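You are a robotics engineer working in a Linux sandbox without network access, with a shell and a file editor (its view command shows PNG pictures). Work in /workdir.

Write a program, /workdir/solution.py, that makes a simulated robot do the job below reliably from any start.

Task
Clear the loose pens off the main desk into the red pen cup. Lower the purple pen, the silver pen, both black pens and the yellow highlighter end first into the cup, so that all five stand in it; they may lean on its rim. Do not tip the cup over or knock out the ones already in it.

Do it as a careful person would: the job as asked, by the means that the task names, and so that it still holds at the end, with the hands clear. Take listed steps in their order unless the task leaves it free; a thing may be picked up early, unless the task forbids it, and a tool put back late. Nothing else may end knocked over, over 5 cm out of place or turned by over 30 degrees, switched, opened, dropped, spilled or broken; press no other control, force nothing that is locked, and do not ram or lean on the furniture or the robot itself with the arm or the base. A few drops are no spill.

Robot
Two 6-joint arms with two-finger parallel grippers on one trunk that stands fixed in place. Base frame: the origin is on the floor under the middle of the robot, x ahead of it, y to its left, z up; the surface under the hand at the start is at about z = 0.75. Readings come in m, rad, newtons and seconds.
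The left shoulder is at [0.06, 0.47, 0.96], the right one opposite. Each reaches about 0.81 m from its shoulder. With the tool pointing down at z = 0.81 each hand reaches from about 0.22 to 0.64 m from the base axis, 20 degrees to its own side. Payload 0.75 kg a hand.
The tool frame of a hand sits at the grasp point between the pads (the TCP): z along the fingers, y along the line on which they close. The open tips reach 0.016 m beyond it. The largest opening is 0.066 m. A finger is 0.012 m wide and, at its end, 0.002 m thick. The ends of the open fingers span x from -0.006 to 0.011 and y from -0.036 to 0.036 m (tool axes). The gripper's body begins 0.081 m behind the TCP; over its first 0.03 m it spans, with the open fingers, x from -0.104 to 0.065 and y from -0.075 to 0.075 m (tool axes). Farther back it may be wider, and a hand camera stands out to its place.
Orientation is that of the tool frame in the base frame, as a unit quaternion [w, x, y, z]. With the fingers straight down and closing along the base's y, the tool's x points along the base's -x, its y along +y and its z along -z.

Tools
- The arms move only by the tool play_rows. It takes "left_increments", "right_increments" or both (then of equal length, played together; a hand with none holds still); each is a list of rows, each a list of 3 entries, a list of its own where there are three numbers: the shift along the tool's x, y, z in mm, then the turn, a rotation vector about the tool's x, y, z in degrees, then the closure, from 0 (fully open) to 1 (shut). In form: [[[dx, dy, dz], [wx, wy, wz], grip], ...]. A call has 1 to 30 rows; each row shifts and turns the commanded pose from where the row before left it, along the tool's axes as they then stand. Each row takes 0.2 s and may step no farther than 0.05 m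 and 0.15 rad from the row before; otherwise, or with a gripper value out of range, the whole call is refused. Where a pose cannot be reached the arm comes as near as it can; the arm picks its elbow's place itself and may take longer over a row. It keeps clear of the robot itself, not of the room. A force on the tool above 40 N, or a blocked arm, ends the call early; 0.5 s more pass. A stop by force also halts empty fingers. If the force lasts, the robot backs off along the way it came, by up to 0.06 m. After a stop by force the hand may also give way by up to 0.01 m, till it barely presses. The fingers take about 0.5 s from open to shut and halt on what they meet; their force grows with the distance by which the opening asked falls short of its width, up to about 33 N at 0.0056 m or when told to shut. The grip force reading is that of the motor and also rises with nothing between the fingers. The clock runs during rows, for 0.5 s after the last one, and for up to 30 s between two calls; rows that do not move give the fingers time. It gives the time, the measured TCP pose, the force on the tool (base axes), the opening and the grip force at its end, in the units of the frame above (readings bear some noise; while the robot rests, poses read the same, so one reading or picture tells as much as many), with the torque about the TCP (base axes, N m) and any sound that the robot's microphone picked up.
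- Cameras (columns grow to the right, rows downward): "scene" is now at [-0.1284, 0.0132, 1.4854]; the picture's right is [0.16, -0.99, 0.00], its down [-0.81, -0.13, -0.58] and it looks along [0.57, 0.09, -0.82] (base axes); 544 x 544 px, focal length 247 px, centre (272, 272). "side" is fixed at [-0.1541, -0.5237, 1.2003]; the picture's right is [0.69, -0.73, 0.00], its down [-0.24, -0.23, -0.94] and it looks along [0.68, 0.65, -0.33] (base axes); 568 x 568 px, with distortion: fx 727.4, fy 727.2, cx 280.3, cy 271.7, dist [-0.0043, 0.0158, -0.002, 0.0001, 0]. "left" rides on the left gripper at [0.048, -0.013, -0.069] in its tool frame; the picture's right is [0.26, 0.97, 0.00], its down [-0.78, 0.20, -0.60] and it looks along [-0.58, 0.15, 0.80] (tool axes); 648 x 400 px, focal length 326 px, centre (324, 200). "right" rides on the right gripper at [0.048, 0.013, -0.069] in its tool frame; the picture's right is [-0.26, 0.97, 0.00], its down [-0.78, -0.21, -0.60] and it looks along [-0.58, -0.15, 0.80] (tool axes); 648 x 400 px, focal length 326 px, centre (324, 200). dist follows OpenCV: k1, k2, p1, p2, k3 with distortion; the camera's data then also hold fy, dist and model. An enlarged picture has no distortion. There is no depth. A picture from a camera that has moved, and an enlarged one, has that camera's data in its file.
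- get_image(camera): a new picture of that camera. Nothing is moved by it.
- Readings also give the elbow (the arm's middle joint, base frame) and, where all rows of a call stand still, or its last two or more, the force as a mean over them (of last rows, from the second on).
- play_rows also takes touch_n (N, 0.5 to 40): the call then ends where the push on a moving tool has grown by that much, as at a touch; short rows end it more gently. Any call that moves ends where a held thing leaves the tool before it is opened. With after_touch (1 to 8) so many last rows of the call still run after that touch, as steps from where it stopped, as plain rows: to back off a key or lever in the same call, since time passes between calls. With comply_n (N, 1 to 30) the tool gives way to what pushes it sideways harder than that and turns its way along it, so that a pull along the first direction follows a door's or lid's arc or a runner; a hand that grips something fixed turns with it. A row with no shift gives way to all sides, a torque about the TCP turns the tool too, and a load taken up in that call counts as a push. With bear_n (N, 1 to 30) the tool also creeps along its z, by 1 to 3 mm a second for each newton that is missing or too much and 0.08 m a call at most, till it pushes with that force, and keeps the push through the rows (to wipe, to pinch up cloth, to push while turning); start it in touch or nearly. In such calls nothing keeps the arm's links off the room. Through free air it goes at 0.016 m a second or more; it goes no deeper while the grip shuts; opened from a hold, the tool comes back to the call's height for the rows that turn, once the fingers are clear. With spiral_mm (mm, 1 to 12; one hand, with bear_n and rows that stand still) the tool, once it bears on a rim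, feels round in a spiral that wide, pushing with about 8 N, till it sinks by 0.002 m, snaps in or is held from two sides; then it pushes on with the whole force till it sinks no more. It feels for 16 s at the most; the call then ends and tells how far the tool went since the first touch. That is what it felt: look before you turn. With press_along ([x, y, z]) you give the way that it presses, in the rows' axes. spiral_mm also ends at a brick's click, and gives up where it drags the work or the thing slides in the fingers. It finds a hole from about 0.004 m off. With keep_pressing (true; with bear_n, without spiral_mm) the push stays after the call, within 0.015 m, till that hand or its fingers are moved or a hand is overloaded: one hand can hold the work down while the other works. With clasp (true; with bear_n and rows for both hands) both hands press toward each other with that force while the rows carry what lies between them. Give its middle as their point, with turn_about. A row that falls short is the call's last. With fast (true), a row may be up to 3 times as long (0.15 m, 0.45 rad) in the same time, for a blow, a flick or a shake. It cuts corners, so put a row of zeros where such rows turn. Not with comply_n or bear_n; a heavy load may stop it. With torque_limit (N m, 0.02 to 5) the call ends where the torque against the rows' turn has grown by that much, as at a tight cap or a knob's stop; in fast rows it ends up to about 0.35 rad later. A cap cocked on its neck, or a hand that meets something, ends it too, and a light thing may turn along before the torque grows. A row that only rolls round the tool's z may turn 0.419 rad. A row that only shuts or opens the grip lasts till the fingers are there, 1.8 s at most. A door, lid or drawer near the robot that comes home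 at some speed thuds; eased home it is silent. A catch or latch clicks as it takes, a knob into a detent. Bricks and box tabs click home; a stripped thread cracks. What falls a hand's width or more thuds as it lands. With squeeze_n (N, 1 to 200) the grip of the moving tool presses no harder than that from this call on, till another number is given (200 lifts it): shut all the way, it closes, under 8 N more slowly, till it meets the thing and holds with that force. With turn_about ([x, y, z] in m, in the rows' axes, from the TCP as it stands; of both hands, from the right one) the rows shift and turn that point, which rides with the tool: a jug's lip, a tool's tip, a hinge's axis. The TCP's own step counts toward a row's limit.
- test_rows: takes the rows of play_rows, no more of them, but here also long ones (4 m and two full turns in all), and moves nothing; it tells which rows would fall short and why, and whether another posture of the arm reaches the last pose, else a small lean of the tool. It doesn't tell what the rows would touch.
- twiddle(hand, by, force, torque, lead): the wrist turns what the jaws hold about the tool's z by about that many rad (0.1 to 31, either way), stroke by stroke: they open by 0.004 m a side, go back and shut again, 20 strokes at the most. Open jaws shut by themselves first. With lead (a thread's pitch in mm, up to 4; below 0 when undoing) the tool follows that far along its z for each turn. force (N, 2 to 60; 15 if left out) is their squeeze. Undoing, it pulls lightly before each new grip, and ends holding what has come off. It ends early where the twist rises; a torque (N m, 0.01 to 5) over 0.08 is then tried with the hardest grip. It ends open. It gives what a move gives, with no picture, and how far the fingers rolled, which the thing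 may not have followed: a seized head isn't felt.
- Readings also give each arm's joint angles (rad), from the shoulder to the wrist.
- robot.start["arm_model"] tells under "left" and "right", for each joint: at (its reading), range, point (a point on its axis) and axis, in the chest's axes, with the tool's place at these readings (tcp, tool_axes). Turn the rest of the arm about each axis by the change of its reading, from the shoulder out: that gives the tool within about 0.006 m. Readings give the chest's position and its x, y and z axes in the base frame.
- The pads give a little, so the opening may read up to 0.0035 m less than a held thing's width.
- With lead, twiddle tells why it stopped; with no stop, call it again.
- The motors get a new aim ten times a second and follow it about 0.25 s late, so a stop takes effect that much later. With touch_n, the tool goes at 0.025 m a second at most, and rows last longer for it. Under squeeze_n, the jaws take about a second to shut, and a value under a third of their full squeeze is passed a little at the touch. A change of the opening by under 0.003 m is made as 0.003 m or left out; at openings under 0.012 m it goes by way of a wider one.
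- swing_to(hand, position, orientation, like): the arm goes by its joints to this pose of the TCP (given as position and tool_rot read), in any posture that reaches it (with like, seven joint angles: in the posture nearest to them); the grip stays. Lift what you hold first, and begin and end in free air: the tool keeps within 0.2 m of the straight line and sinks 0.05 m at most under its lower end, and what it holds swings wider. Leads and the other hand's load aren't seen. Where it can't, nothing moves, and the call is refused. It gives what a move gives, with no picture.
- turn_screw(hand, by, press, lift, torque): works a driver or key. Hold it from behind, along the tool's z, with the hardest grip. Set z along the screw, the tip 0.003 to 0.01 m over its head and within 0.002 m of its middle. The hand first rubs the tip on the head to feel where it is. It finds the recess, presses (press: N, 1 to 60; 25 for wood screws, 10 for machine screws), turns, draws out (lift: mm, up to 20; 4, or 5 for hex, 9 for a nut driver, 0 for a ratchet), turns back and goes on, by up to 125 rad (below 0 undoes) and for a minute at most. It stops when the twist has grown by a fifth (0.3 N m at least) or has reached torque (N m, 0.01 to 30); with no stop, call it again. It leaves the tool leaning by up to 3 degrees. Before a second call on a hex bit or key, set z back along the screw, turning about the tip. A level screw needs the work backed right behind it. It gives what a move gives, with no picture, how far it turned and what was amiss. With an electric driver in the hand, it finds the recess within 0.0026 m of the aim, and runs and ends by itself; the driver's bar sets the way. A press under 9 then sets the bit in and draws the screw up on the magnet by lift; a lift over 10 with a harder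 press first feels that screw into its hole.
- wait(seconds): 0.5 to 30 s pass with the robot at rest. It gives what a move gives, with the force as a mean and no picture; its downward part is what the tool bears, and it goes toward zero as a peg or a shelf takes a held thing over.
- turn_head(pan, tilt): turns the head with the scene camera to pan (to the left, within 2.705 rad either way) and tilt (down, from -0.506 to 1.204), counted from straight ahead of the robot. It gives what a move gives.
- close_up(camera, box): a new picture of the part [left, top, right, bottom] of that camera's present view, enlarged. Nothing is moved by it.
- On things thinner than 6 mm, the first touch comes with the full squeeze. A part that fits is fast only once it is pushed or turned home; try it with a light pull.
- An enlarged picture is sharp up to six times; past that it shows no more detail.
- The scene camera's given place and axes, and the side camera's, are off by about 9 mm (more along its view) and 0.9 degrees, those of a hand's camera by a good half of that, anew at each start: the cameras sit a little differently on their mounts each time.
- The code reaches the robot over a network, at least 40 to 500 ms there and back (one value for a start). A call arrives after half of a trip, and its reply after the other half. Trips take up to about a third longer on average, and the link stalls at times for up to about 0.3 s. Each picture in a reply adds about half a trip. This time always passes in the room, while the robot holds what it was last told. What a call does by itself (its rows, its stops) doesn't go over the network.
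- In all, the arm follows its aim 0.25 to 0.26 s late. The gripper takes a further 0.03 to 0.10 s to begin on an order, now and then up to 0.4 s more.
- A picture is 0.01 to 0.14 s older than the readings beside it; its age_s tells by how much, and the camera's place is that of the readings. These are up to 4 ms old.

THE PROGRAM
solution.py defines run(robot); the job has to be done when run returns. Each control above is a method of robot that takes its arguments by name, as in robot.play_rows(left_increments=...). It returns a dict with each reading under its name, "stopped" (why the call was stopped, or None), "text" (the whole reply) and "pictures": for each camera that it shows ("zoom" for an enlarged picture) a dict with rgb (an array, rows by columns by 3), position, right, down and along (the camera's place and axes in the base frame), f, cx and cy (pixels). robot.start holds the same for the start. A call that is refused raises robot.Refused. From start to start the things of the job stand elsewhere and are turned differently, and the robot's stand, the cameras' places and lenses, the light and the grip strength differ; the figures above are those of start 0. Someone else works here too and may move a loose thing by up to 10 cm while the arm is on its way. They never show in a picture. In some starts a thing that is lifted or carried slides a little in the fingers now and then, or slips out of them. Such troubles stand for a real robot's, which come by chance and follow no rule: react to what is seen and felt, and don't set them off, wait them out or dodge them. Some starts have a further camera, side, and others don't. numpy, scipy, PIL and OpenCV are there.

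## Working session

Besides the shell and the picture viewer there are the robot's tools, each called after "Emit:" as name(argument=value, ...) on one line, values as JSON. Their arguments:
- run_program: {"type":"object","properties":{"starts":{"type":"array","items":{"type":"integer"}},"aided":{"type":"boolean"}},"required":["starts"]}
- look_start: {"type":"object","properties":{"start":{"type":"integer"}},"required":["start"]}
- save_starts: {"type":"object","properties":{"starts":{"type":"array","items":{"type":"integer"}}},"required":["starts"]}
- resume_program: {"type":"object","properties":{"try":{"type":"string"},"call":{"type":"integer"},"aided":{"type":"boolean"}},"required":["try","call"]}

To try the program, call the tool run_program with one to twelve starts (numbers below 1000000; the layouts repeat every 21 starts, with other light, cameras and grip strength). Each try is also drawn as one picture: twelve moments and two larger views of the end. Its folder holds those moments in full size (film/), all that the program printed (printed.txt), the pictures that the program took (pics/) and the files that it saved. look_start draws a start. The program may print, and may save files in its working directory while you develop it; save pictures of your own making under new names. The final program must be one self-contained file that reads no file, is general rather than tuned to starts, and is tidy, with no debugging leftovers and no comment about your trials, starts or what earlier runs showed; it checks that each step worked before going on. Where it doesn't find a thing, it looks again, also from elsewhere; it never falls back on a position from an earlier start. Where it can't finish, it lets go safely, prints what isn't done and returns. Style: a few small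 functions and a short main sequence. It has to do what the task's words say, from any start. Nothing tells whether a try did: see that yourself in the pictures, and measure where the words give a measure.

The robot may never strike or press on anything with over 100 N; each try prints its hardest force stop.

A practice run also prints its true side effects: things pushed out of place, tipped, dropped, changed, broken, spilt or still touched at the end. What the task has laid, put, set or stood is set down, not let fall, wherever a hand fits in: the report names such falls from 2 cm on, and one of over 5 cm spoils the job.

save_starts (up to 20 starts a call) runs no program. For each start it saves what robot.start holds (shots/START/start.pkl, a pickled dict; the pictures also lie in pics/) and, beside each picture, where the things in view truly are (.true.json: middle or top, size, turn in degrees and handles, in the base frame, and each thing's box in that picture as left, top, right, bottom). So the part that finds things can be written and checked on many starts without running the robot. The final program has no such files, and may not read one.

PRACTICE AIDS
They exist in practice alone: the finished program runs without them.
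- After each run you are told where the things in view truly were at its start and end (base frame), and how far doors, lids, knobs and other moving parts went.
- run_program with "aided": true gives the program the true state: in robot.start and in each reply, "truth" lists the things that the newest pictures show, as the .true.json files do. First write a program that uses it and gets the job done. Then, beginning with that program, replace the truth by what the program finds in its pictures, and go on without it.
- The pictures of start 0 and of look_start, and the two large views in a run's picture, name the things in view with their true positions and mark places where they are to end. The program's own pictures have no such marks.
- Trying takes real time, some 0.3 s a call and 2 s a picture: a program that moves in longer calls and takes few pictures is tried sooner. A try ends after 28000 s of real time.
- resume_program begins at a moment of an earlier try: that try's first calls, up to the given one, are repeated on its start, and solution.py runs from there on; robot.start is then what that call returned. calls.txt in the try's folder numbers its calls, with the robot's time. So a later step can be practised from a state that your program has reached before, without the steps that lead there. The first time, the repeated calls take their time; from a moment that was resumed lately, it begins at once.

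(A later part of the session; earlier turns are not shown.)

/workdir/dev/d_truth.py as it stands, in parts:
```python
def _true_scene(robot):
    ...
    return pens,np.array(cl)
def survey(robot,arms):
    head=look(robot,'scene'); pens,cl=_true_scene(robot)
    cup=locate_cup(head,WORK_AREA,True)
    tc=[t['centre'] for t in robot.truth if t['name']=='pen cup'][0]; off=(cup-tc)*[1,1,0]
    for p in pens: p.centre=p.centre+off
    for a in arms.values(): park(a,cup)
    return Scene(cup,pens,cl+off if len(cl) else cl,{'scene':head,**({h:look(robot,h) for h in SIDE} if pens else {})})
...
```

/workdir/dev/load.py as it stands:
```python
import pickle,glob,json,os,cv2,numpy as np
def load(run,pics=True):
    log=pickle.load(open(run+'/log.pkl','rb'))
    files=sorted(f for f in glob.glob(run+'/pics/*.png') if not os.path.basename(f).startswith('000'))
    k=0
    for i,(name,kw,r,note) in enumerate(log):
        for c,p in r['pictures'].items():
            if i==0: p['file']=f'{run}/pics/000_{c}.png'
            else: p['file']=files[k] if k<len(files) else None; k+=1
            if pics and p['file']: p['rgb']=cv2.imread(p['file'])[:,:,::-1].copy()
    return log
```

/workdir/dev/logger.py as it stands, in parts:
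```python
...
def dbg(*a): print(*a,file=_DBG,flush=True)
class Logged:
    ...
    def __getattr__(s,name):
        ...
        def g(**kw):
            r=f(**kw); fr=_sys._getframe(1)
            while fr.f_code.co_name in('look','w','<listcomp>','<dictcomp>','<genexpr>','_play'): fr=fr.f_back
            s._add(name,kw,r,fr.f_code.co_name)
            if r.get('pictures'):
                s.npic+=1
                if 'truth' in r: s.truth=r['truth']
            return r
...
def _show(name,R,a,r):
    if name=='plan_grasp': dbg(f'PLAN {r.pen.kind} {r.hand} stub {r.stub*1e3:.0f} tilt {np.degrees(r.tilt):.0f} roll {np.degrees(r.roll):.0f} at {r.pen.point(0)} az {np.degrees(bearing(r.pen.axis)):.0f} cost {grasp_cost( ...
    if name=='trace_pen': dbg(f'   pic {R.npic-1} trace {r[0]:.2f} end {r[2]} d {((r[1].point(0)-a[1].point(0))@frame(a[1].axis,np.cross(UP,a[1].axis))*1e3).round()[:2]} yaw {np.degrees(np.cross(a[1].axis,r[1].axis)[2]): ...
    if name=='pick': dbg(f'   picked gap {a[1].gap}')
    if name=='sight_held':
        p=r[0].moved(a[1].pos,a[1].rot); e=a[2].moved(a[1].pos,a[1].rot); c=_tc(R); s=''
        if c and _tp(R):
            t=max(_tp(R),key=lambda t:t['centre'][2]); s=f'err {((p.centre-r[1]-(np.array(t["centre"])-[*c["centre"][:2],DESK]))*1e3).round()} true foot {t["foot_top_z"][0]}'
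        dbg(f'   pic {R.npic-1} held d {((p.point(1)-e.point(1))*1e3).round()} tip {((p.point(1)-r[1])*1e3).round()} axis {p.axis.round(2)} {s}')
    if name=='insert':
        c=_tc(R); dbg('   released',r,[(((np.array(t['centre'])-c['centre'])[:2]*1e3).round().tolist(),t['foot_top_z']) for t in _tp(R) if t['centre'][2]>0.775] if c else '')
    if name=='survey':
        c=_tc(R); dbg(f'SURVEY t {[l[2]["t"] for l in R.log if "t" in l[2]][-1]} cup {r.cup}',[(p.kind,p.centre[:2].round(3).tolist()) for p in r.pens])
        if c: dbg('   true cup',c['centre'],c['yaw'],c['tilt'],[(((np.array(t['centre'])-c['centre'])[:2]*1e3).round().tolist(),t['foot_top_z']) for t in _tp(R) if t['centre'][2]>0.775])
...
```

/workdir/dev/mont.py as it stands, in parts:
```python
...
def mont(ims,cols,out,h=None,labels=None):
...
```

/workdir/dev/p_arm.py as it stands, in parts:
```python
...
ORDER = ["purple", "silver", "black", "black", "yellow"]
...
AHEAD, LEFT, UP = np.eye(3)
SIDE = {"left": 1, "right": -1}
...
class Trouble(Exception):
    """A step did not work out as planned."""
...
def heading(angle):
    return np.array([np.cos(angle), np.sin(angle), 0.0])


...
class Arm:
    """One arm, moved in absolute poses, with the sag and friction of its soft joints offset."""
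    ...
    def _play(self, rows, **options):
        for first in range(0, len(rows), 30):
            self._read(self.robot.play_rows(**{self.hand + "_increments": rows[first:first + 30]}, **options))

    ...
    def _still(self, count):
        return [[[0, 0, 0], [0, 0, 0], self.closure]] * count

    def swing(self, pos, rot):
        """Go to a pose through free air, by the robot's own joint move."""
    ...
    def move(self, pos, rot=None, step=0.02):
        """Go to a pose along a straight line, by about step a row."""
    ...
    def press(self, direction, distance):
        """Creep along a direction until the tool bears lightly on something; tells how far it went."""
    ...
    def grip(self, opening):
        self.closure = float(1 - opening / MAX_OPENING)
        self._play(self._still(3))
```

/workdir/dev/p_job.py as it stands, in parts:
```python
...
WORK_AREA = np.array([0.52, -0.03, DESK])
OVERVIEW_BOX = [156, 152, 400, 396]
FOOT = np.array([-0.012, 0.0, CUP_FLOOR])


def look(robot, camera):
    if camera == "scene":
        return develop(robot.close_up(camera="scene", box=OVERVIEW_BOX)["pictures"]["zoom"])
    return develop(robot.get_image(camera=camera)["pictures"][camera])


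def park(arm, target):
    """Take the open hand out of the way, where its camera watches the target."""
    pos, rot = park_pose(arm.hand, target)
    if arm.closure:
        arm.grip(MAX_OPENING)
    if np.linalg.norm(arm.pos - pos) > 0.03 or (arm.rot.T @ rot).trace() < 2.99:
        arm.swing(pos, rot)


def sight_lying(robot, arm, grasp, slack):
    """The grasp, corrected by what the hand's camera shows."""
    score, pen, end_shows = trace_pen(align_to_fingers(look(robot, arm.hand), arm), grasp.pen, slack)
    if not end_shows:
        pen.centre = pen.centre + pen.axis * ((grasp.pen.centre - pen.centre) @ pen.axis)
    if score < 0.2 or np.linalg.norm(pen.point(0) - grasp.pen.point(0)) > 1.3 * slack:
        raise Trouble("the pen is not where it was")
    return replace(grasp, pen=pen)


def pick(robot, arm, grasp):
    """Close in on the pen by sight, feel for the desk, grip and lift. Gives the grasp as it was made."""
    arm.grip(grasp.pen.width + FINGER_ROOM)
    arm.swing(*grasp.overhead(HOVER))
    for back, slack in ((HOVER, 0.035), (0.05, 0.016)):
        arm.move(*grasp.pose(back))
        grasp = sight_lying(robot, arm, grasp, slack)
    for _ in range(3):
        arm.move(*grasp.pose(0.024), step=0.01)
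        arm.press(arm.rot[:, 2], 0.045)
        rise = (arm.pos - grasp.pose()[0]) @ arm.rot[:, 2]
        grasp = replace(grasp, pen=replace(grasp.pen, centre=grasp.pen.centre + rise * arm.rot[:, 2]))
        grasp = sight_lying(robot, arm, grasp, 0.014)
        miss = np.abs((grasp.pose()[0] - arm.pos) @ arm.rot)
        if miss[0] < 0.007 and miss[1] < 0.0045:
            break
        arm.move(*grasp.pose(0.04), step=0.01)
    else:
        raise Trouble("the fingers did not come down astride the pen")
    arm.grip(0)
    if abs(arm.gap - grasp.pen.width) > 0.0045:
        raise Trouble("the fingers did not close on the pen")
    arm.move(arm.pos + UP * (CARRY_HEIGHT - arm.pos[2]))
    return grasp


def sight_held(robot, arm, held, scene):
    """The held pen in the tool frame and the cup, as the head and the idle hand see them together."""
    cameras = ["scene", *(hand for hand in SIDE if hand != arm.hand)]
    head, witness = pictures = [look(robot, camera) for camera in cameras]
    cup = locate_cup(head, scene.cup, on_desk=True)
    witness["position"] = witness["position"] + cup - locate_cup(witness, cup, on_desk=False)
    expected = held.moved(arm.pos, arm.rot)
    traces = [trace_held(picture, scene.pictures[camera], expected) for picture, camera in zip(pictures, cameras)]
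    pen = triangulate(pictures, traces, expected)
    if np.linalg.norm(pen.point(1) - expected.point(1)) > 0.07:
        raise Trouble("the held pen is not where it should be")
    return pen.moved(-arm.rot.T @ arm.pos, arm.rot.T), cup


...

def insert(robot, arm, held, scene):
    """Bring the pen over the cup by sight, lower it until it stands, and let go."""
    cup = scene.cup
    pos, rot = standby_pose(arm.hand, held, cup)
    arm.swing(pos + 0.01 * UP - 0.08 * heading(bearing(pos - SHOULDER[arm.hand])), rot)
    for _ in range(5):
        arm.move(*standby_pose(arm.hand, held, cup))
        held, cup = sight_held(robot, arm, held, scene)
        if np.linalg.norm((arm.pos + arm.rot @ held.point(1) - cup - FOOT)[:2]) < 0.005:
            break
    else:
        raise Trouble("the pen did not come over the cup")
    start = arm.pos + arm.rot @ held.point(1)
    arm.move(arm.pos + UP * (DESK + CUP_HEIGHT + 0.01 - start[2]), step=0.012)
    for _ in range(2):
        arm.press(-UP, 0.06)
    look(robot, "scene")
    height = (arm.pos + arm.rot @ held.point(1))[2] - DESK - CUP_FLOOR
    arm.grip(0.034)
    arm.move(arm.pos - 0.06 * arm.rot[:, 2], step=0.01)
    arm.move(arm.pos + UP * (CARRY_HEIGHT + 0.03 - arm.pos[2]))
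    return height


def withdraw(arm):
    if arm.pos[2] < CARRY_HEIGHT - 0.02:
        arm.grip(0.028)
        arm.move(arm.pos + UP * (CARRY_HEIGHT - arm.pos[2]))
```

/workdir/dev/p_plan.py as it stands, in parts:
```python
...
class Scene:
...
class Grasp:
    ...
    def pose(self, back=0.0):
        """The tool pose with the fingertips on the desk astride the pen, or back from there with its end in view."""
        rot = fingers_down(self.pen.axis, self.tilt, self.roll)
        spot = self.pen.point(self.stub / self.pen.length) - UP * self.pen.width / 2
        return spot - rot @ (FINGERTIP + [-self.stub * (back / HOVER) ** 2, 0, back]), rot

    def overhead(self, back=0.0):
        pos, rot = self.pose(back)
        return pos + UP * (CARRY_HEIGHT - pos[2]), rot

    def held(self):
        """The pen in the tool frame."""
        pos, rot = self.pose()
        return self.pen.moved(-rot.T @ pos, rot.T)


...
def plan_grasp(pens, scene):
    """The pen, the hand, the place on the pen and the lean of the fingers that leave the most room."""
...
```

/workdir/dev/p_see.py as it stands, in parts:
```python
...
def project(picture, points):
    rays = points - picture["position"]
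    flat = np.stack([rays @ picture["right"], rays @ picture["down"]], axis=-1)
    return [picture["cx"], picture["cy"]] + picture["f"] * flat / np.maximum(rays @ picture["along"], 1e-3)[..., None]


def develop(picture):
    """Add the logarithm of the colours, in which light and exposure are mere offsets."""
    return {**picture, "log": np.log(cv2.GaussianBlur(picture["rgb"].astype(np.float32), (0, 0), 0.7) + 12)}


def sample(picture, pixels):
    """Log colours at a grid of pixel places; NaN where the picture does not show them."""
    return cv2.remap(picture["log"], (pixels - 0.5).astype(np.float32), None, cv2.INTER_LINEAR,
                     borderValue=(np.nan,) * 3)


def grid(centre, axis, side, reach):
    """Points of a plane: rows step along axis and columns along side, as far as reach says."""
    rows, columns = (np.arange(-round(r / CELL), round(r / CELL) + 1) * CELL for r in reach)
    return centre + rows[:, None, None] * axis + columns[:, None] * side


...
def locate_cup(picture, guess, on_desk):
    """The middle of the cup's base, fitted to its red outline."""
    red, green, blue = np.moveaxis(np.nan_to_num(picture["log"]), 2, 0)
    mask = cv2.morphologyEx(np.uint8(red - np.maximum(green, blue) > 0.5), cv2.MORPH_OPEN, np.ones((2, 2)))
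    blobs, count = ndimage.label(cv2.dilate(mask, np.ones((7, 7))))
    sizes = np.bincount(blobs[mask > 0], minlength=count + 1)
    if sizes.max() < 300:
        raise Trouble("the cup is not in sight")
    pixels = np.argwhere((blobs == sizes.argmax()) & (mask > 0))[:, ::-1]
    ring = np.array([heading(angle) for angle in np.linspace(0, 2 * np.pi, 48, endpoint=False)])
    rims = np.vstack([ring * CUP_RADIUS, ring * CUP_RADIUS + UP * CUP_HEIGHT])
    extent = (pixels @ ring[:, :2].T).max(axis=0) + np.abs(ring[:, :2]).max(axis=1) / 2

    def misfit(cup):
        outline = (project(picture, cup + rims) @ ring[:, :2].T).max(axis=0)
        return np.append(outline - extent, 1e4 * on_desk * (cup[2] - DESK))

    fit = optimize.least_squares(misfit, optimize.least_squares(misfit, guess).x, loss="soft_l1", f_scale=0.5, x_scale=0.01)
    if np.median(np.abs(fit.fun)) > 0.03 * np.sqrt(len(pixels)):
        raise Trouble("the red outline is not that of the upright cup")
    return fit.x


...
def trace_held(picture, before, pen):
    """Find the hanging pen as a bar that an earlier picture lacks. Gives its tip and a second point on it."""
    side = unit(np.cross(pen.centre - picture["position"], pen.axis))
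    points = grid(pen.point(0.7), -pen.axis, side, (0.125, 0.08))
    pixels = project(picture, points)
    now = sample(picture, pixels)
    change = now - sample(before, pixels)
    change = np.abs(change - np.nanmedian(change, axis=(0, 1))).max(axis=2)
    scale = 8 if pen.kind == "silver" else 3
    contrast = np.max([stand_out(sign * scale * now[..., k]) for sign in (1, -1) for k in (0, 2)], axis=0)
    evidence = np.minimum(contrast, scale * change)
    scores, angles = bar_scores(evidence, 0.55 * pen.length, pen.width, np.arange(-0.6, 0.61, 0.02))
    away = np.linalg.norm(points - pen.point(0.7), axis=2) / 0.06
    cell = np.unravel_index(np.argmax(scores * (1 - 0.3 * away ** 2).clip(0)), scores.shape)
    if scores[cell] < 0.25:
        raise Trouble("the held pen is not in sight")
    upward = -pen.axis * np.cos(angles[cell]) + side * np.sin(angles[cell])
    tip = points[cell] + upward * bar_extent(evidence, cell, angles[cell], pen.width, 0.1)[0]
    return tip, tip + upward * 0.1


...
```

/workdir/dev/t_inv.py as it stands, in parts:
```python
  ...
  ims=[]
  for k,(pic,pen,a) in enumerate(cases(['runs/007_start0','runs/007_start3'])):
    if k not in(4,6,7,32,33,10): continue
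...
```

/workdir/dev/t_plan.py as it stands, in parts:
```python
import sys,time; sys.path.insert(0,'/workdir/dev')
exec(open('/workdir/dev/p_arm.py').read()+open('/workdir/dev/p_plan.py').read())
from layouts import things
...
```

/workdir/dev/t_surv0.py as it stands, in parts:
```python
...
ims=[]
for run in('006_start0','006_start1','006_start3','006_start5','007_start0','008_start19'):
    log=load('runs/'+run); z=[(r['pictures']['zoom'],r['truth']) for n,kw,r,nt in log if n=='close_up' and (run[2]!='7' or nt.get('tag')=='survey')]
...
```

```bash
cd /workdir; python3 - <<'E'
import pickle,numpy as np
for s in range(40):
    d=pickle.load(open(f'shots/{s}/start.pkl','rb'))
    p=d['pictures']['scene']
    print(s,list(d['pictures']),p['rgb'].shape,round(p['f'],1),p['cx'],p['cy'],np.round(p['position'],3),d['head pan, tilt'] if 'head pan, tilt' in d else None, d['pictures']['left']['rgb'].shape, round(d['pictures']['left']['f']), [k for k in p if k not in('rgb','position','right','down','along','f','cx','cy')])
E
```

```text
0 ['scene', 'right', 'left', 'side'] (544, 544, 3) 246.6 272.0 272.0 [-0.128  0.013  1.485] [0.166, 0.956] (400, 648, 3) 326 ['age_s']
1 ['scene', 'right', 'left', 'side'] (544, 544, 3) 246.3 272.0 272.0 [-0.129 -0.022  1.487] [-0.274, 0.934] (400, 648, 3) 326 ['age_s']
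2 ['scene', 'right', 'left', 'side'] (544, 544, 3) 236.2 272.0 272.0 [-0.111 -0.     1.51 ] [-0.003, 0.679] (400, 648, 3) 326 ['age_s']
3 ['scene', 'right', 'left', 'side'] (544, 544, 3) 218.1 272.0 272.0 [-0.134  0.01   1.479] [0.131, 1.037] (400, 648, 3) 326 ['age_s']
4 ['scene', 'right', 'left', 'side'] (544, 544, 3) 217.8 272.0 272.0 [-0.124 -0.017  1.492] [-0.206, 0.88] (400, 648, 3) 326 ['age_s']
5 ['scene', 'right', 'left', 'side'] (544, 544, 3) 251.4 272.0 272.0 [-0.124  0.006  1.49 ] [0.07, 0.897] (400, 648, 3) 326 ['age_s']
6 ['scene', 'right', 'left', 'side'] (544, 544, 3) 219.5 272.0 272.0 [-0.114 -0.005  1.506] [-0.051, 0.726] (400, 648, 3) 326 ['age_s']
7 ['scene', 'right', 'left', 'side'] (544, 544, 3) 281.8 272.0 272.0 [-0.119 -0.014  1.499] [-0.161, 0.799] (400, 648, 3) 326 ['age_s']
8 ['scene', 'right', 'left', 'side'] (544, 544, 3) 209.3 272.0 272.0 [-0.128  0.014  1.486] [0.176, 0.955] (400, 648, 3) 326 ['age_s']
9 ['scene', 'right', 'left', 'side'] (544, 544, 3) 282.4 272.0 272.0 [-0.125 -0.015  1.49 ] [-0.185, 0.904] (400, 648, 3) 326 ['age_s']
10 ['scene', 'right', 'left', 'side'] (544, 544, 3) 223.1 272.0 272.0 [-0.115 -0.002  1.502] [-0.019, 0.761] (400, 648, 3) 326 ['age_s']
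11 ['scene', 'right', 'left', 'side'] (544, 544, 3) 230.7 272.0 272.0 [-0.137 -0.002  1.476] [-0.03, 1.082] (400, 648, 3) 326 ['age_s']
12 ['scene', 'right', 'left', 'side'] (544, 544, 3) 251.7 272.0 272.0 [-0.128 -0.004  1.485] [-0.054, 0.96] (400, 648, 3) 326 ['age_s']
13 ['scene', 'right', 'left', 'side'] (544, 544, 3) 281.6 272.0 272.0 [-0.13  -0.006  1.483] [-0.075, 0.99] (400, 648, 3) 326 ['age_s']
14 ['scene', 'right', 'left', 'side'] (544, 544, 3) 216.4 272.0 272.0 [-0.11  -0.006  1.512] [-0.063, 0.656] (400, 648, 3) 326 ['age_s']
15 ['scene', 'right', 'left', 'side'] (544, 544, 3) 221.4 272.0 272.0 [-0.137 -0.008  1.476] [-0.119, 1.086] (400, 648, 3) 326 ['age_s']
16 ['scene', 'right', 'left', 'side'] (544, 544, 3) 276.1 272.0 272.0 [-0.126 -0.006  1.488] [-0.072, 0.927] (400, 648, 3) 326 ['age_s']
17 ['scene', 'right', 'left', 'side'] (544, 544, 3) 262.0 272.0 272.0 [-0.127 -0.004  1.486] [-0.056, 0.953] (400, 648, 3) 326 ['age_s']
18 ['scene', 'right', 'left', 'side'] (544, 544, 3) 211.6 272.0 272.0 [-0.114 -0.006  1.505] [-0.07, 0.728] (400, 648, 3) 326 ['age_s']
19 ['scene', 'right', 'left', 'side'] (544, 544, 3) 217.6 272.0 272.0 [-0.118  0.004  1.498] [0.04, 0.806] (400, 648, 3) 326 ['age_s']
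20 ['scene', 'right', 'left', 'side'] (544, 544, 3) 222.6 272.0 272.0 [-0.131 -0.029  1.487] [-0.361, 0.934] (400, 648, 3) 326 ['age_s']
21 ['scene', 'right', 'left', 'side'] (544, 544, 3) 261.8 272.0 272.0 [-0.119  0.     1.496] [0.005, 0.831] (400, 648, 3) 326 ['age_s']
22 ['scene', 'right', 'left', 'side'] (544, 544, 3) 242.1 272.0 272.0 [-0.119 -0.002  1.496] [-0.023, 0.826] (400, 648, 3) 326 ['age_s']
23 ['scene', 'right', 'left', 'side'] (544, 544, 3) 268.6 272.0 272.0 [-0.118  0.     1.498] [0.0, 0.812] (400, 648, 3) 326 ['age_s']
24 ['scene', 'right', 'left', 'side'] (544, 544, 3) 222.1 272.0 272.0 [-0.114  0.004  1.505] [0.038, 0.73] (400, 648, 3) 326 ['age_s']
25 ['scene', 'right', 'left', 'side'] (544, 544, 3) 215.2 272.0 272.0 [-0.121 -0.028  1.5  ] [-0.311, 0.787] (400, 648, 3) 326 ['age_s']
26 ['scene', 'right', 'left', 'side'] (544, 544, 3) 236.2 272.0 272.0 [-0.13   0.002  1.483] [0.033, 0.988] (400, 648, 3) 326 ['age_s']
27 ['scene', 'right', 'left', 'side'] (544, 544, 3) 255.1 272.0 272.0 [-0.118 -0.017  1.5  ] [-0.19, 0.784] (400, 648, 3) 326 ['age_s']
28 ['scene', 'right', 'left', 'side'] (544, 544, 3) 208.1 272.0 272.0 [-0.116 -0.014  1.503] [-0.159, 0.757] (400, 648, 3) 326 ['age_s']
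29 ['scene', 'right', 'left', 'side'] (544, 544, 3) 215.4 272.0 272.0 [-0.131 -0.003  1.481] [-0.038, 1.009] (400, 648, 3) 326 ['age_s']
30 ['scene', 'right', 'left', 'side'] (544, 544, 3) 215.2 272.0 272.0 [-0.13  -0.008  1.483] [-0.099, 0.983] (400, 648, 3) 326 ['age_s']
31 ['scene', 'right', 'left', 'side'] (544, 544, 3) 212.0 272.0 272.0 [-0.136 -0.008  1.477] [-0.11, 1.065] (400, 648, 3) 326 ['age_s']
32 ['scene', 'right', 'left', 'side'] (544, 544, 3) 227.5 272.0 272.0 [-0.12   0.006  1.495] [0.073, 0.841] (400, 648, 3) 326 ['age_s']
33 ['scene', 'right', 'left', 'side'] (544, 544, 3) 215.8 272.0 272.0 [-0.11   0.003  1.512] [0.035, 0.658] (400, 648, 3) 326 ['age_s']
34 ['scene', 'right', 'left', 'side'] (544, 544, 3) 210.7 272.0 272.0 [-0.123 -0.008  1.476] [-0.093, 0.97] (400, 648, 3) 326 ['age_s']
35 ['scene', 'right', 'left', 'side'] (544, 544, 3) 268.9 272.0 272.0 [-0.118  0.008  1.498] [0.086, 0.813] (400, 648, 3) 326 ['age_s']
36 ['scene', 'right', 'left', 'side'] (544, 544, 3) 231.0 272.0 272.0 [-0.121 -0.014  1.495] [-0.166, 0.843] (400, 648, 3) 326 ['age_s']
37 ['scene', 'right', 'left', 'side'] (544, 544, 3) 265.4 272.0 272.0 [-0.116 -0.009  1.503] [-0.103, 0.754] (400, 648, 3) 326 ['age_s']
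38 ['scene', 'right', 'left', 'side'] (544, 544, 3) 205.3 272.0 272.0 [-0.128 -0.018  1.488] [-0.22, 0.93] (400, 648, 3) 326 ['age_s']
39 ['scene', 'right', 'left', 'side'] (544, 544, 3) 218.9 272.0 272.0 [-0.133  0.009  1.48 ] [0.12, 1.025] (400, 648, 3) 326 ['age_s']
```

```bash
cd /workdir; cat runs/008_start19/calls.txt | head -20; python3 - <<'E'
import sys; sys.path.insert(0,'dev')
from load import *
for run in('003_start0','006_start0','006_start3','007_start0','008_start19'):
  try:
    log=load('runs/'+run)
  except Exception as e: print(e); continue
  n=0
  for name,kw,r,nt in log:
    for c,p in r['pictures'].items():
        if name in('close_up','turn_head') and n<5: n+=1; print(run,name,kw,c,p['rgb'].shape,round(p['f'],1),p['cx'],p['cy'])
E
cat dev/t_hand.py dev/mont.py
```

```text
1 1.8 s swing_to
2 3.6 s swing_to
3 4.7 s turn_head
4 4.8 s get_image
5 4.9 s close_up
6 5.1 s close_up
7 9.3 s swing_to
8 10.9 s play_rows
9 11.0 s close_up
10 13.0 s swing_to
11 14.6 s play_rows
12 14.7 s close_up
13 16.7 s swing_to
14 18.3 s play_rows
15 18.4 s close_up
16 22.2 s swing_to
[Errno 2] No such file or directory: 'runs/003_start0/log.pkl'
006_start0 close_up {'camera': 'scene', 'box': [197, 137, 423, 363]} zoom (544, 544, 3) 593.5 180.5 325.0
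006_start0 close_up {'camera': 'scene', 'box': [205, 176, 327, 298]} zoom (544, 544, 3) 1099.5 298.8 428.1
006_start0 close_up {'camera': 'scene', 'box': [273, 184, 395, 306]} zoom (544, 544, 3) 1099.5 -4.5 392.4
006_start3 close_up {'camera': 'scene', 'box': [200, 132, 400, 332]} zoom (544, 544, 3) 593.1 195.8 380.8
006_start3 close_up {'camera': 'scene', 'box': [202, 180, 310, 288]} zoom (544, 544, 3) 1098.3 352.6 463.4
006_start3 close_up {'camera': 'scene', 'box': [265, 187, 373, 295]} zoom (544, 544, 3) 1098.3 35.3 428.1
007_start0 close_up {'camera': 'scene', 'box': [199, 139, 420, 361]} zoom (544, 544, 3) 604.2 180.1 325.9
007_start0 close_up {'camera': 'scene', 'box': [271, 201, 324, 255]} zoom (544, 544, 3) 2484.1 15.1 715.3
007_start0 close_up {'camera': 'scene', 'box': [236, 156, 340, 260]} zoom (544, 544, 3) 1289.8 188.3 606.8
007_start0 close_up {'camera': 'scene', 'box': [251, 163, 349, 260]} zoom (544, 544, 3) 1368.8 116.6 607.8
007_start0 close_up {'camera': 'scene', 'box': [257, 173, 342, 258]} zoom (544, 544, 3) 1578.1 96.0 633.6
008_start19 close_up {'camera': 'scene', 'box': [172, 212, 295, 334]} zoom (544, 544, 3) 962.2 442.3 267.6
008_start19 close_up {'camera': 'scene', 'box': [255, 212, 377, 334]} zoom (544, 544, 3) 970.1 75.8 267.5
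008_start19 close_up {'camera': 'scene', 'box': [202, 217, 274, 290]} zoom (544, 544, 3) 1621.3 525.4 409.9
008_start19 close_up {'camera': 'scene', 'box': [202, 217, 274, 290]} zoom (544, 544, 3) 1621.3 525.4 409.9
008_start19 close_up {'camera': 'scene', 'box': [202, 217, 274, 290]} zoom (544, 544, 3) 1621.3 525.4 409.9
import sys,time,types,glob; sys.path.insert(0,'/workdir/dev')
exec(''.join(open(f'/workdir/dev/{f}.py').read() for f in('p_arm','p_plan','p_see')))
from load import load; from mont import mont
np.set_printoptions(precision=3,suppress=True,linewidth=200)
def fake_arm(r,hand,old=None):
    a=old or types.SimpleNamespace(mount_votes=0.0,hand=hand)
    w,x,y,z=r[hand+'_tool_rot']; a.pos=np.array(r[hand+'_position']); a.rot=Rotation.from_quat([x,y,z,w]).as_matrix(); a.gap=r[hand+'_finger_gap']; return a
def kinds(T):
    ps=sorted([t for t in T if t['name']=='pen'],key=lambda t:-t['centre'][1])
    return list(zip(ORDER,ps))+[('yellow',t) for t in T if t['name']=='highlighter']
if __name__=='__main__':
  ims=[]
  for run in sys.argv[1:]:
    log=load(run); arms={}; K=kinds(log[0][2]['truth']); last=None
    for name,kw,r,n in log:
        if 'left_position' in r: last=r
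        if name!='get_image' or kw['camera']=='scene': continue
        hand=kw['camera']; a=arms[hand]=fake_arm(last,hand,arms.get(hand))
        if a.gap<0.02 or a.pos[2]>0.88 or a.rot[2,2]>-0.75: continue
        c=[t for t in r['truth'] if t['name'] in('pen','highlighter') and t['centre'][2]<0.77]
        if not c: continue
        aim=a.pos+a.rot[:,2]*(0.755-a.pos[2])/a.rot[2,2]-0.045*a.rot[:,0]
        t=min(c,key=lambda t:np.linalg.norm(aim-t['centre'])); kind=min(K,key=lambda k:np.linalg.norm(np.subtract(k[1]['centre'],t['centre'])))[0]
        ax=heading(np.radians(t['yaw'])); ax=-ax*np.sign(ax@a.rot[:,0]); pen=Pen(kind,np.array(t['centre']),ax)
        t0=time.time(); pic=align_to_fingers(develop(r['pictures'][hand]),a)
        score,found,seen=trace_pen(pic,pen,0.03)
        im=pic['rgb'][:,:,::-1].copy(); im[np.isnan(pic['log'][...,0])]//=2; im[np.isnan(pic['log'][...,0]),0]+=60
        uv=project(pic,found.point([0,1])).astype(int); cv2.line(im,tuple(uv[0]),tuple(uv[1]),(0,255,0) if seen else (0,0,255),1); cv2.circle(im,tuple(uv[0]),4,(0,255,0),1)
        cv2.putText(im,f'{kind} {score:.2f}',(180,290),0,0.7,(0,255,255),2); ims.append(im[:300,174:474])
        print(run[-6:],kind,f'{score:.2f}',seen,((found.point(0)-pen.point(0))*1e3).round(),round(np.degrees(np.cross(pen.axis,found.axis)[2]),1),MOUNT_SHIFTS[np.argmax(a.mount_votes)]*1e3,f'{time.time()-t0:.2f}s') if kind=='silver' else 0
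  mont(ims,10,'v/a.png',200)
import sys,cv2,numpy as np
def mont(ims,cols,out,h=None,labels=None):
    ims=[cv2.imread(i) if isinstance(i,str) else i for i in ims]
    if h: ims=[cv2.resize(i,(int(i.shape[1]*h/i.shape[0]),h),interpolation=cv2.INTER_AREA) for i in ims]
    H=max(i.shape[0] for i in ims); W=max(i.shape[1] for i in ims)
    rows=-(-len(ims)//cols)
    o=np.zeros((rows*H,cols*W,3),np.uint8)
    for k,i in enumerate(ims):
        r,c=divmod(k,cols); o[r*H:r*H+i.shape[0],c*W:c*W+i.shape[1]]=i
        if labels: cv2.putText(o,str(labels[k]),(c*W+4,r*H+14),0,0.5,(0,255,0),1)
    cv2.imwrite(out,o)
if __name__=='__main__':
    out,cols,h,*f=sys.argv[1:]
    mont(f,int(cols),out,int(h) or None,[x.split('/')[-1][:-4] for x in f])
```

```bash
cd /workdir/dev; cat > t_cup.py <<'E'
from t_hand import *
ims=[]
for run in('006_start0','006_start1','006_start3','006_start5','007_start0','008_start19'):
    log=load('../runs/'+run); z=[(r['pictures']['zoom'],r['truth']) for n,kw,r,nt in log if n=='close_up']
    pic=develop(z[0][0])
    red, green, blue = np.moveaxis(np.nan_to_num(pic["log"]), 2, 0)
    m=red - np.maximum(green, blue)
    im=pic['rgb'][:,:,::-1].copy(); ims+=[im,np.repeat((np.clip(m*200,0,255)).astype(np.uint8)[...,None],3,2)]
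    ims[-1][m>0.5,0]=0
mont(ims,4,'../v/a.png',440)
E
python3 t_cup.py
```

```text
(no output)
```

View /workdir/v/a.png

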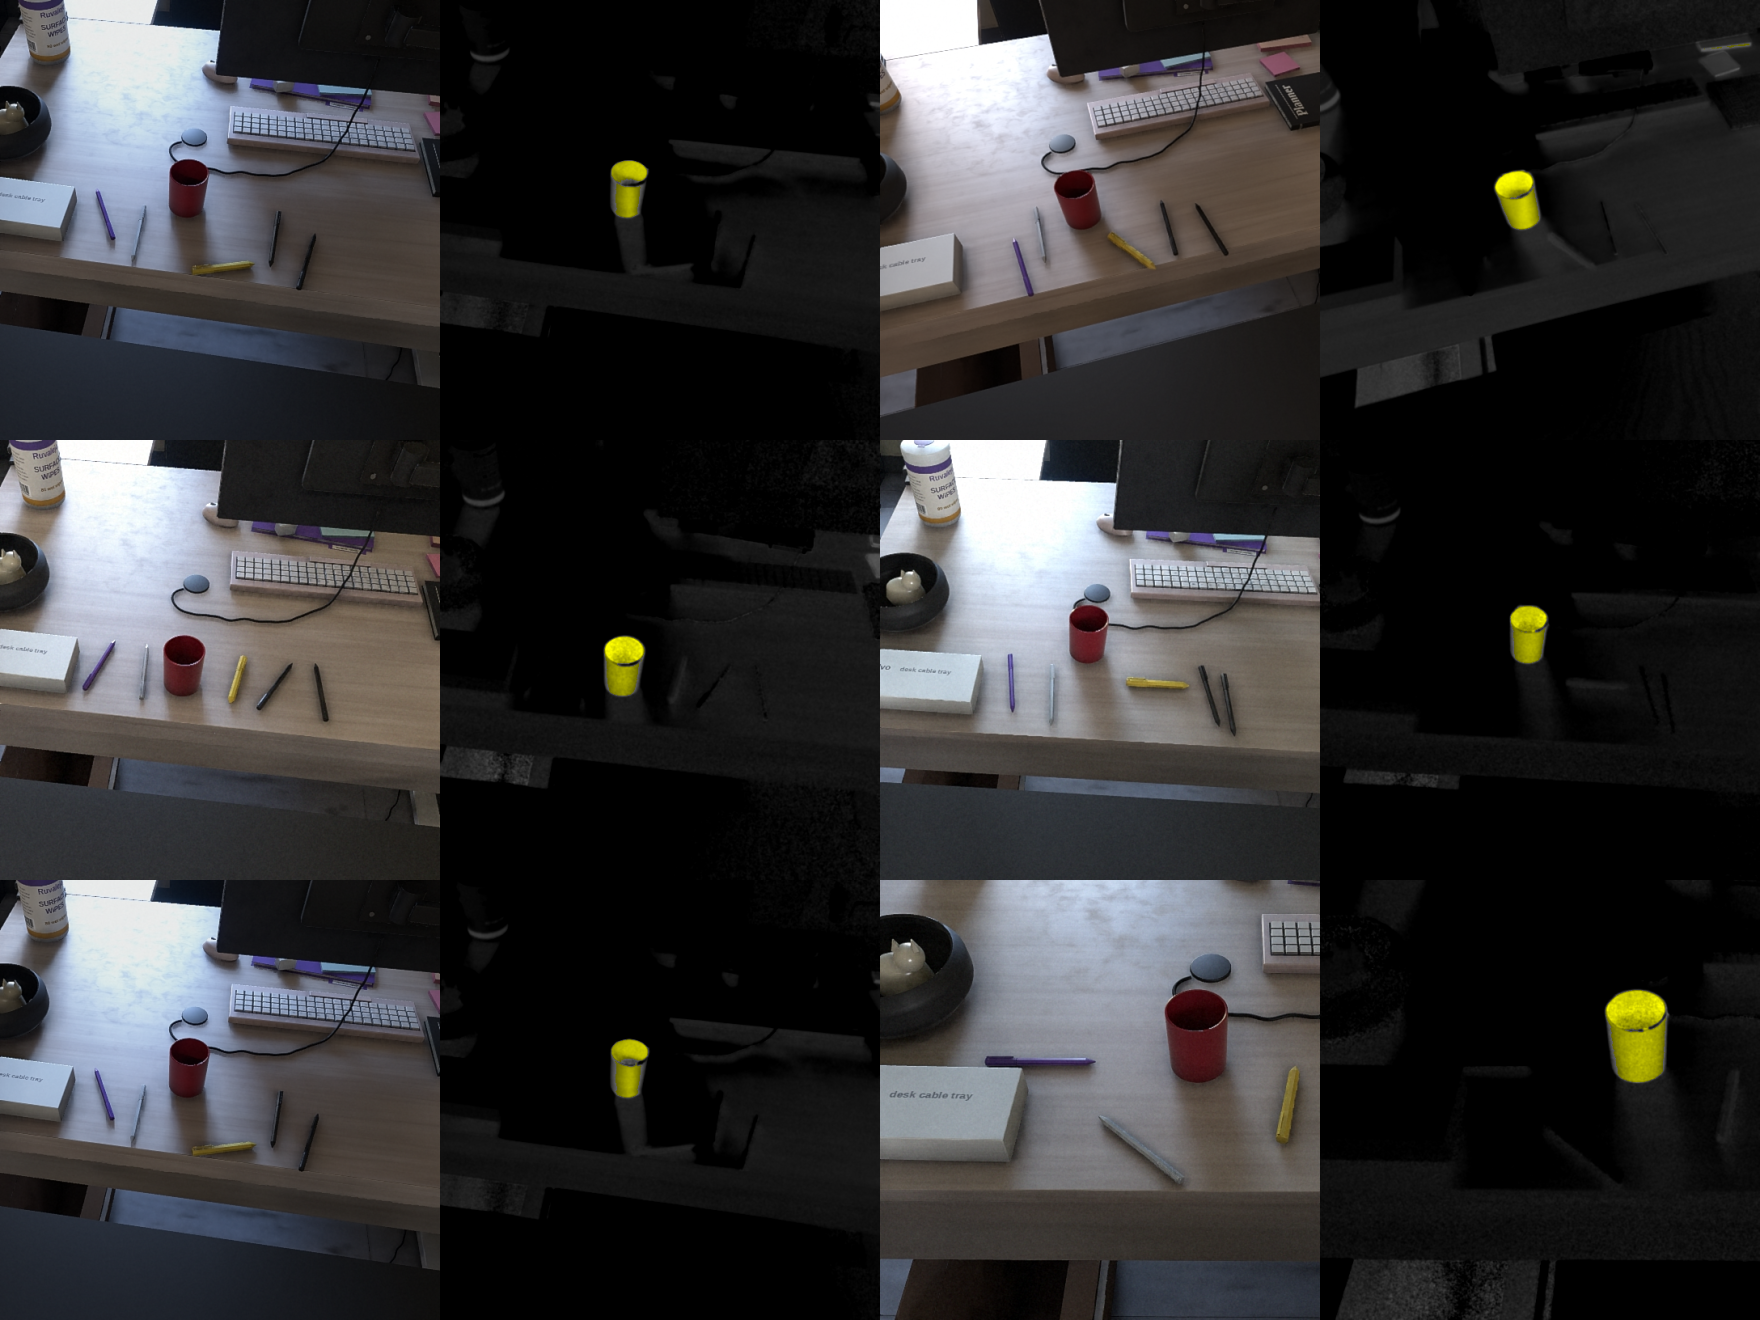

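```bash
cd /workdir/dev; cat > t_cup.py <<'E'
from t_hand import *
ims=[]
for run in('006_start0','006_start1','006_start3','006_start5','007_start0','007_start3','008_start19'):
    log=load('../runs/'+run); z=[(r['pictures']['zoom'],r['truth']) for n,kw,r,nt in log if n=='close_up']
    for k in (0,1):
        pic=develop(z[k][0]); tc=[t['centre'] for t in z[0][1] if t['name']=='pen cup'][0]
        red, green, blue = np.moveaxis(np.nan_to_num(pic["log"]), 2, 0)
        u,v=project(pic,np.array(tc)).astype(int); R=int(pic['f']*0.075)
        sl=np.s_[max(v-R,0):v+R,max(u-R,0):u+R]
        if pic['rgb'][sl].size<100: continue
        ims.append(cv2.resize(pic['rgb'][sl][:,:,::-1],(200,200)))
        for m in (red-np.maximum(green,blue),red-green,red-1.3*green):
            m=m[sl]-np.median(m[sl])
            g=np.repeat((np.clip(m*200,0,255)).astype(np.uint8)[...,None],3,2); g[m>0.33,0]=0; ims.append(cv2.resize(g,(200,200),interpolation=0))
mont(ims,8,'../v/a.png',200)
E
python3 t_cup.py
```

```text
(no output)
```

View /workdir/v/a.png

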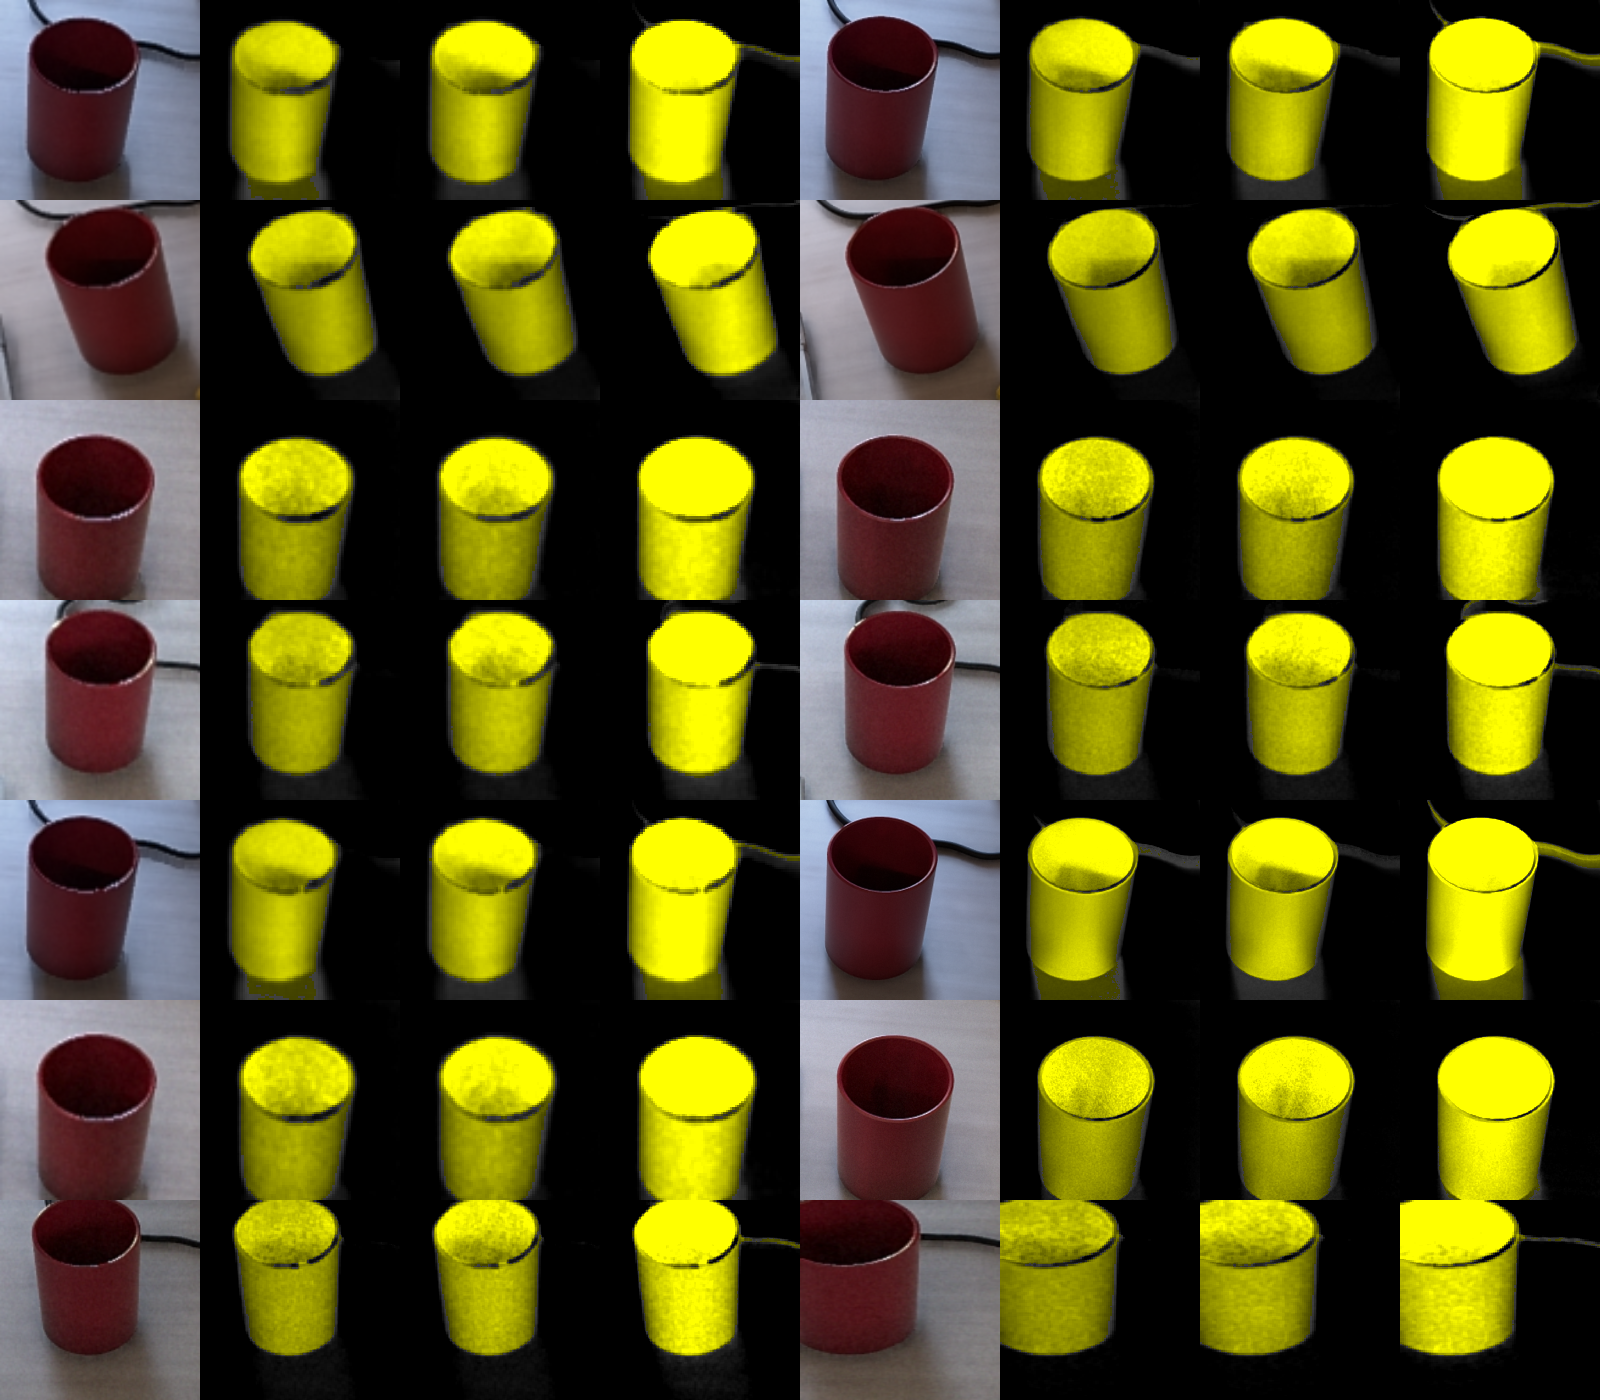

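```bash
cd /workdir/dev; python3 - <<'E'
import re
s=open('p_see.py').read()
old=s[s.index('    red, green, blue = np.moveaxis'):s.index('    ring = np.array([heading(angle) for angle in np.linspace(0, 2 * np.pi, 48')]
new='''    colours = np.nan_to_num(picture["log"] - np.nanmedian(picture["log"][::4, ::4], axis=(0, 1)))
    redness = colours[..., 0] - colours[..., 1:].max(axis=2)
    core = cv2.morphologyEx(np.uint8(redness > 0.6), cv2.MORPH_OPEN, np.ones((3, 3)))
    blobs, count = ndimage.label(cv2.dilate(core, np.ones((9, 9))))
    sizes = np.bincount(blobs[core > 0], minlength=count + 1)
    if sizes.max() < 300:
        raise Trouble("the cup is not in sight")
    pixels = np.argwhere((blobs == sizes.argmax()) & ndimage.binary_opening(redness > 0.35))[:, ::-1]
'''
s=s.replace(old,new)
s=s.replace('''    pixels = project(picture, points)
    now = sample(picture, pixels)
    change = now - sample(before, pixels)
''','''    now = sample(picture, project(picture, points))
    change = now - sample(before, project(before, points))
''')
s=s.replace('''def grid(centre''','''class Head:
    """The head camera, turned to the desk, with enlarged views of any part of it."""

    def __init__(self, robot):
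        self.robot = robot
        robot.turn_head(pan=0, tilt=0.85)
        self.view = robot.get_image(camera="scene")["pictures"]["scene"]

    def look(self, centre, reach):
        half = self.view["f"] * reach / ((centre - self.view["position"]) @ self.view["along"])
        box = np.tile(project(self.view, centre).round(), 2) + round(half) * np.array([-1, -1, 1, 1])
        return develop(self.robot.close_up(camera="scene", box=box.astype(int).tolist())["pictures"]["zoom"])


def grid(centre''')
open('p_see.py','w').write(s)
s=open('p_arm.py').read()
s=s.replace('''        self._play(self._still(3))
''','''        self._play(self._still(3))

    def look(self):
        return develop(self.robot.get_image(camera=self.hand)["pictures"][self.hand])
''')
open('p_arm.py','w').write(s)
s=open('p_job.py').read()
a=s.index('def look('); b=s.index('def park(')
s=s[:a]+'''def look_at_cup(head, cup):
    return head.look(cup + 0.12 * UP, 0.2)


'''+s[b:]
s=s.replace('OVERVIEW_BOX = [156, 152, 400, 396]\n','')
s=s.replace('def sight_lying(robot, arm','def sight_lying(arm').replace('sight_lying(robot, arm','sight_lying(arm').replace('look(robot, arm.hand)','arm.look()').replace('def pick(robot, arm','def pick(arm')
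s=s.replace('''def sight_held(robot, arm, held, scene):''','''def sight_held(head, arm, idle, held, scene):''')
s=s.replace('''    cameras = ["scene", *(hand for hand in SIDE if hand != arm.hand)]
    head, witness = pictures = [look(robot, camera) for camera in cameras]
    cup = locate_cup(head, scene.cup, on_desk=True)
''','''    cameras = "head", idle.hand
    overview, witness = pictures = look_at_cup(head, scene.cup), idle.look()
    cup = locate_cup(overview, scene.cup, on_desk=True)
''')
s=s.replace('def insert(robot, arm, held, scene)','def insert(head, arm, idle, held, scene)').replace('sight_held(robot, arm, held, scene)','sight_held(head, arm, idle, held, scene)').replace('    look(robot, "scene")\n','    look_at_cup(head, cup)\n    idle.look()\n')
open('p_job.py','w').write(s)
s=open('d_truth.py').read()
a=s.index('def survey(')
s=s[:a]+'''def survey(head,arms,cup):
    robot=head.robot
    halves=[head.look(WORK_AREA+LEFT*y,0.25) for y in(0.2,-0.2)]; T=[]
    head.robot.get_image(camera='scene')
    pens,cl=_true_scene(robot)
    tc=[t['centre'] for t in robot.truth if t['name']=='pen cup'][0]
    pic=look_at_cup(head,cup); cup=locate_cup(pic,cup,True); off=(cup-tc)*[1,1,0]
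    for p in pens: p.centre=p.centre+off
    for a in arms.values(): park(a,cup)
    return Scene(cup,pens,cl+off if len(cl) else cl,{'head':pic,**{h:arms[h].look() for h in SIDE}})
def run(robot):
    arms={h:Arm(robot,h) for h in SIDE}
    head=Head(robot)
    cup=WORK_AREA
    for attempt in range(8):
        for a in arms.values(): park(a,cup)
        scene=survey(head,arms,cup); cup=scene.cup
        if not scene.pens: break
        kind=min((p.kind for p in scene.pens),key=ORDER.index)
        try:
            grasp=plan_grasp([p for p in scene.pens if p.kind==kind],scene); arm=arms[grasp.hand]
            idle,=[a for a in arms.values() if a is not arm]
            grasp=pick(arm,grasp)
            insert(head,arm,idle,grasp.held(),scene)
        except Trouble as e:
            dbg('TROUBLE',e)
            if arm.closure==1 and arm.gap>0.004 and arm.pos[2]>0.85:
                arm.swing(*grasp.overhead()); arm.move(*grasp.pose(0.02)); arm.press(-UP,0.04)
            withdraw(arm)
'''
open('d_truth.py','w').write(s)
s=open('logger.py').read()
s=s.replace("in('look','w',","in('look','look_at_cup','w',").replace("picked gap {a[1].gap}","picked gap {a[0].gap}").replace("e=a[2].moved","e=a[3].moved")
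open('logger.py','w').write(s)
E
cat > t_cup.py <<'E'
from t_hand import *
for run in('006_start0','006_start1','006_start3','006_start5','007_start0','007_start3','008_start19'):
    log=load('../runs/'+run); z=[(r['pictures']['zoom'],r['truth']) for n,kw,r,nt in log if n=='close_up']
    for k in (0,1):
        pic=develop(z[k][0]); tc=[t['centre'] for t in z[0][1] if t['name']=='pen cup'][0]
        try: print(run,k,(locate_cup(pic,np.array([.52,0,.75]),True)-tc)*1e3)
        except Trouble as e: print(run,k,e)
E
python3 t_cup.py; cat p_arm.py p_plan.py p_see.py p_job.py d_truth.py logger.py > ../solution.py; python3 -c "import ast;ast.parse(open('../solution.py').read())"; python3 -m pyflakes ../solution.py 2>&1 | head
```

```text
006_start0 0 the red outline is not that of the upright cup
006_start0 1 [ -1.403  15.253 -45.011]
006_start1 0 [  5.893 -10.75  -45.009]
006_start1 1 [  5.697 -10.692 -45.003]
006_start3 0 the red outline is not that of the upright cup
006_start3 1 the red outline is not that of the upright cup
006_start5 0 [  8.214   3.387 -45.008]
006_start5 1 [  7.786   2.735 -45.009]
007_start0 0 the red outline is not that of the upright cup
007_start0 1 [ -1.193  15.6   -45.032]
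007_start3 0 the red outline is not that of the upright cup
007_start3 1 the red outline is not that of the upright cup
008_start19 0 [ 27.931  10.639 -44.994]
008_start19 1 [ 27.448   9.811 -45.006]
python3.13: No module named pyflakes
```

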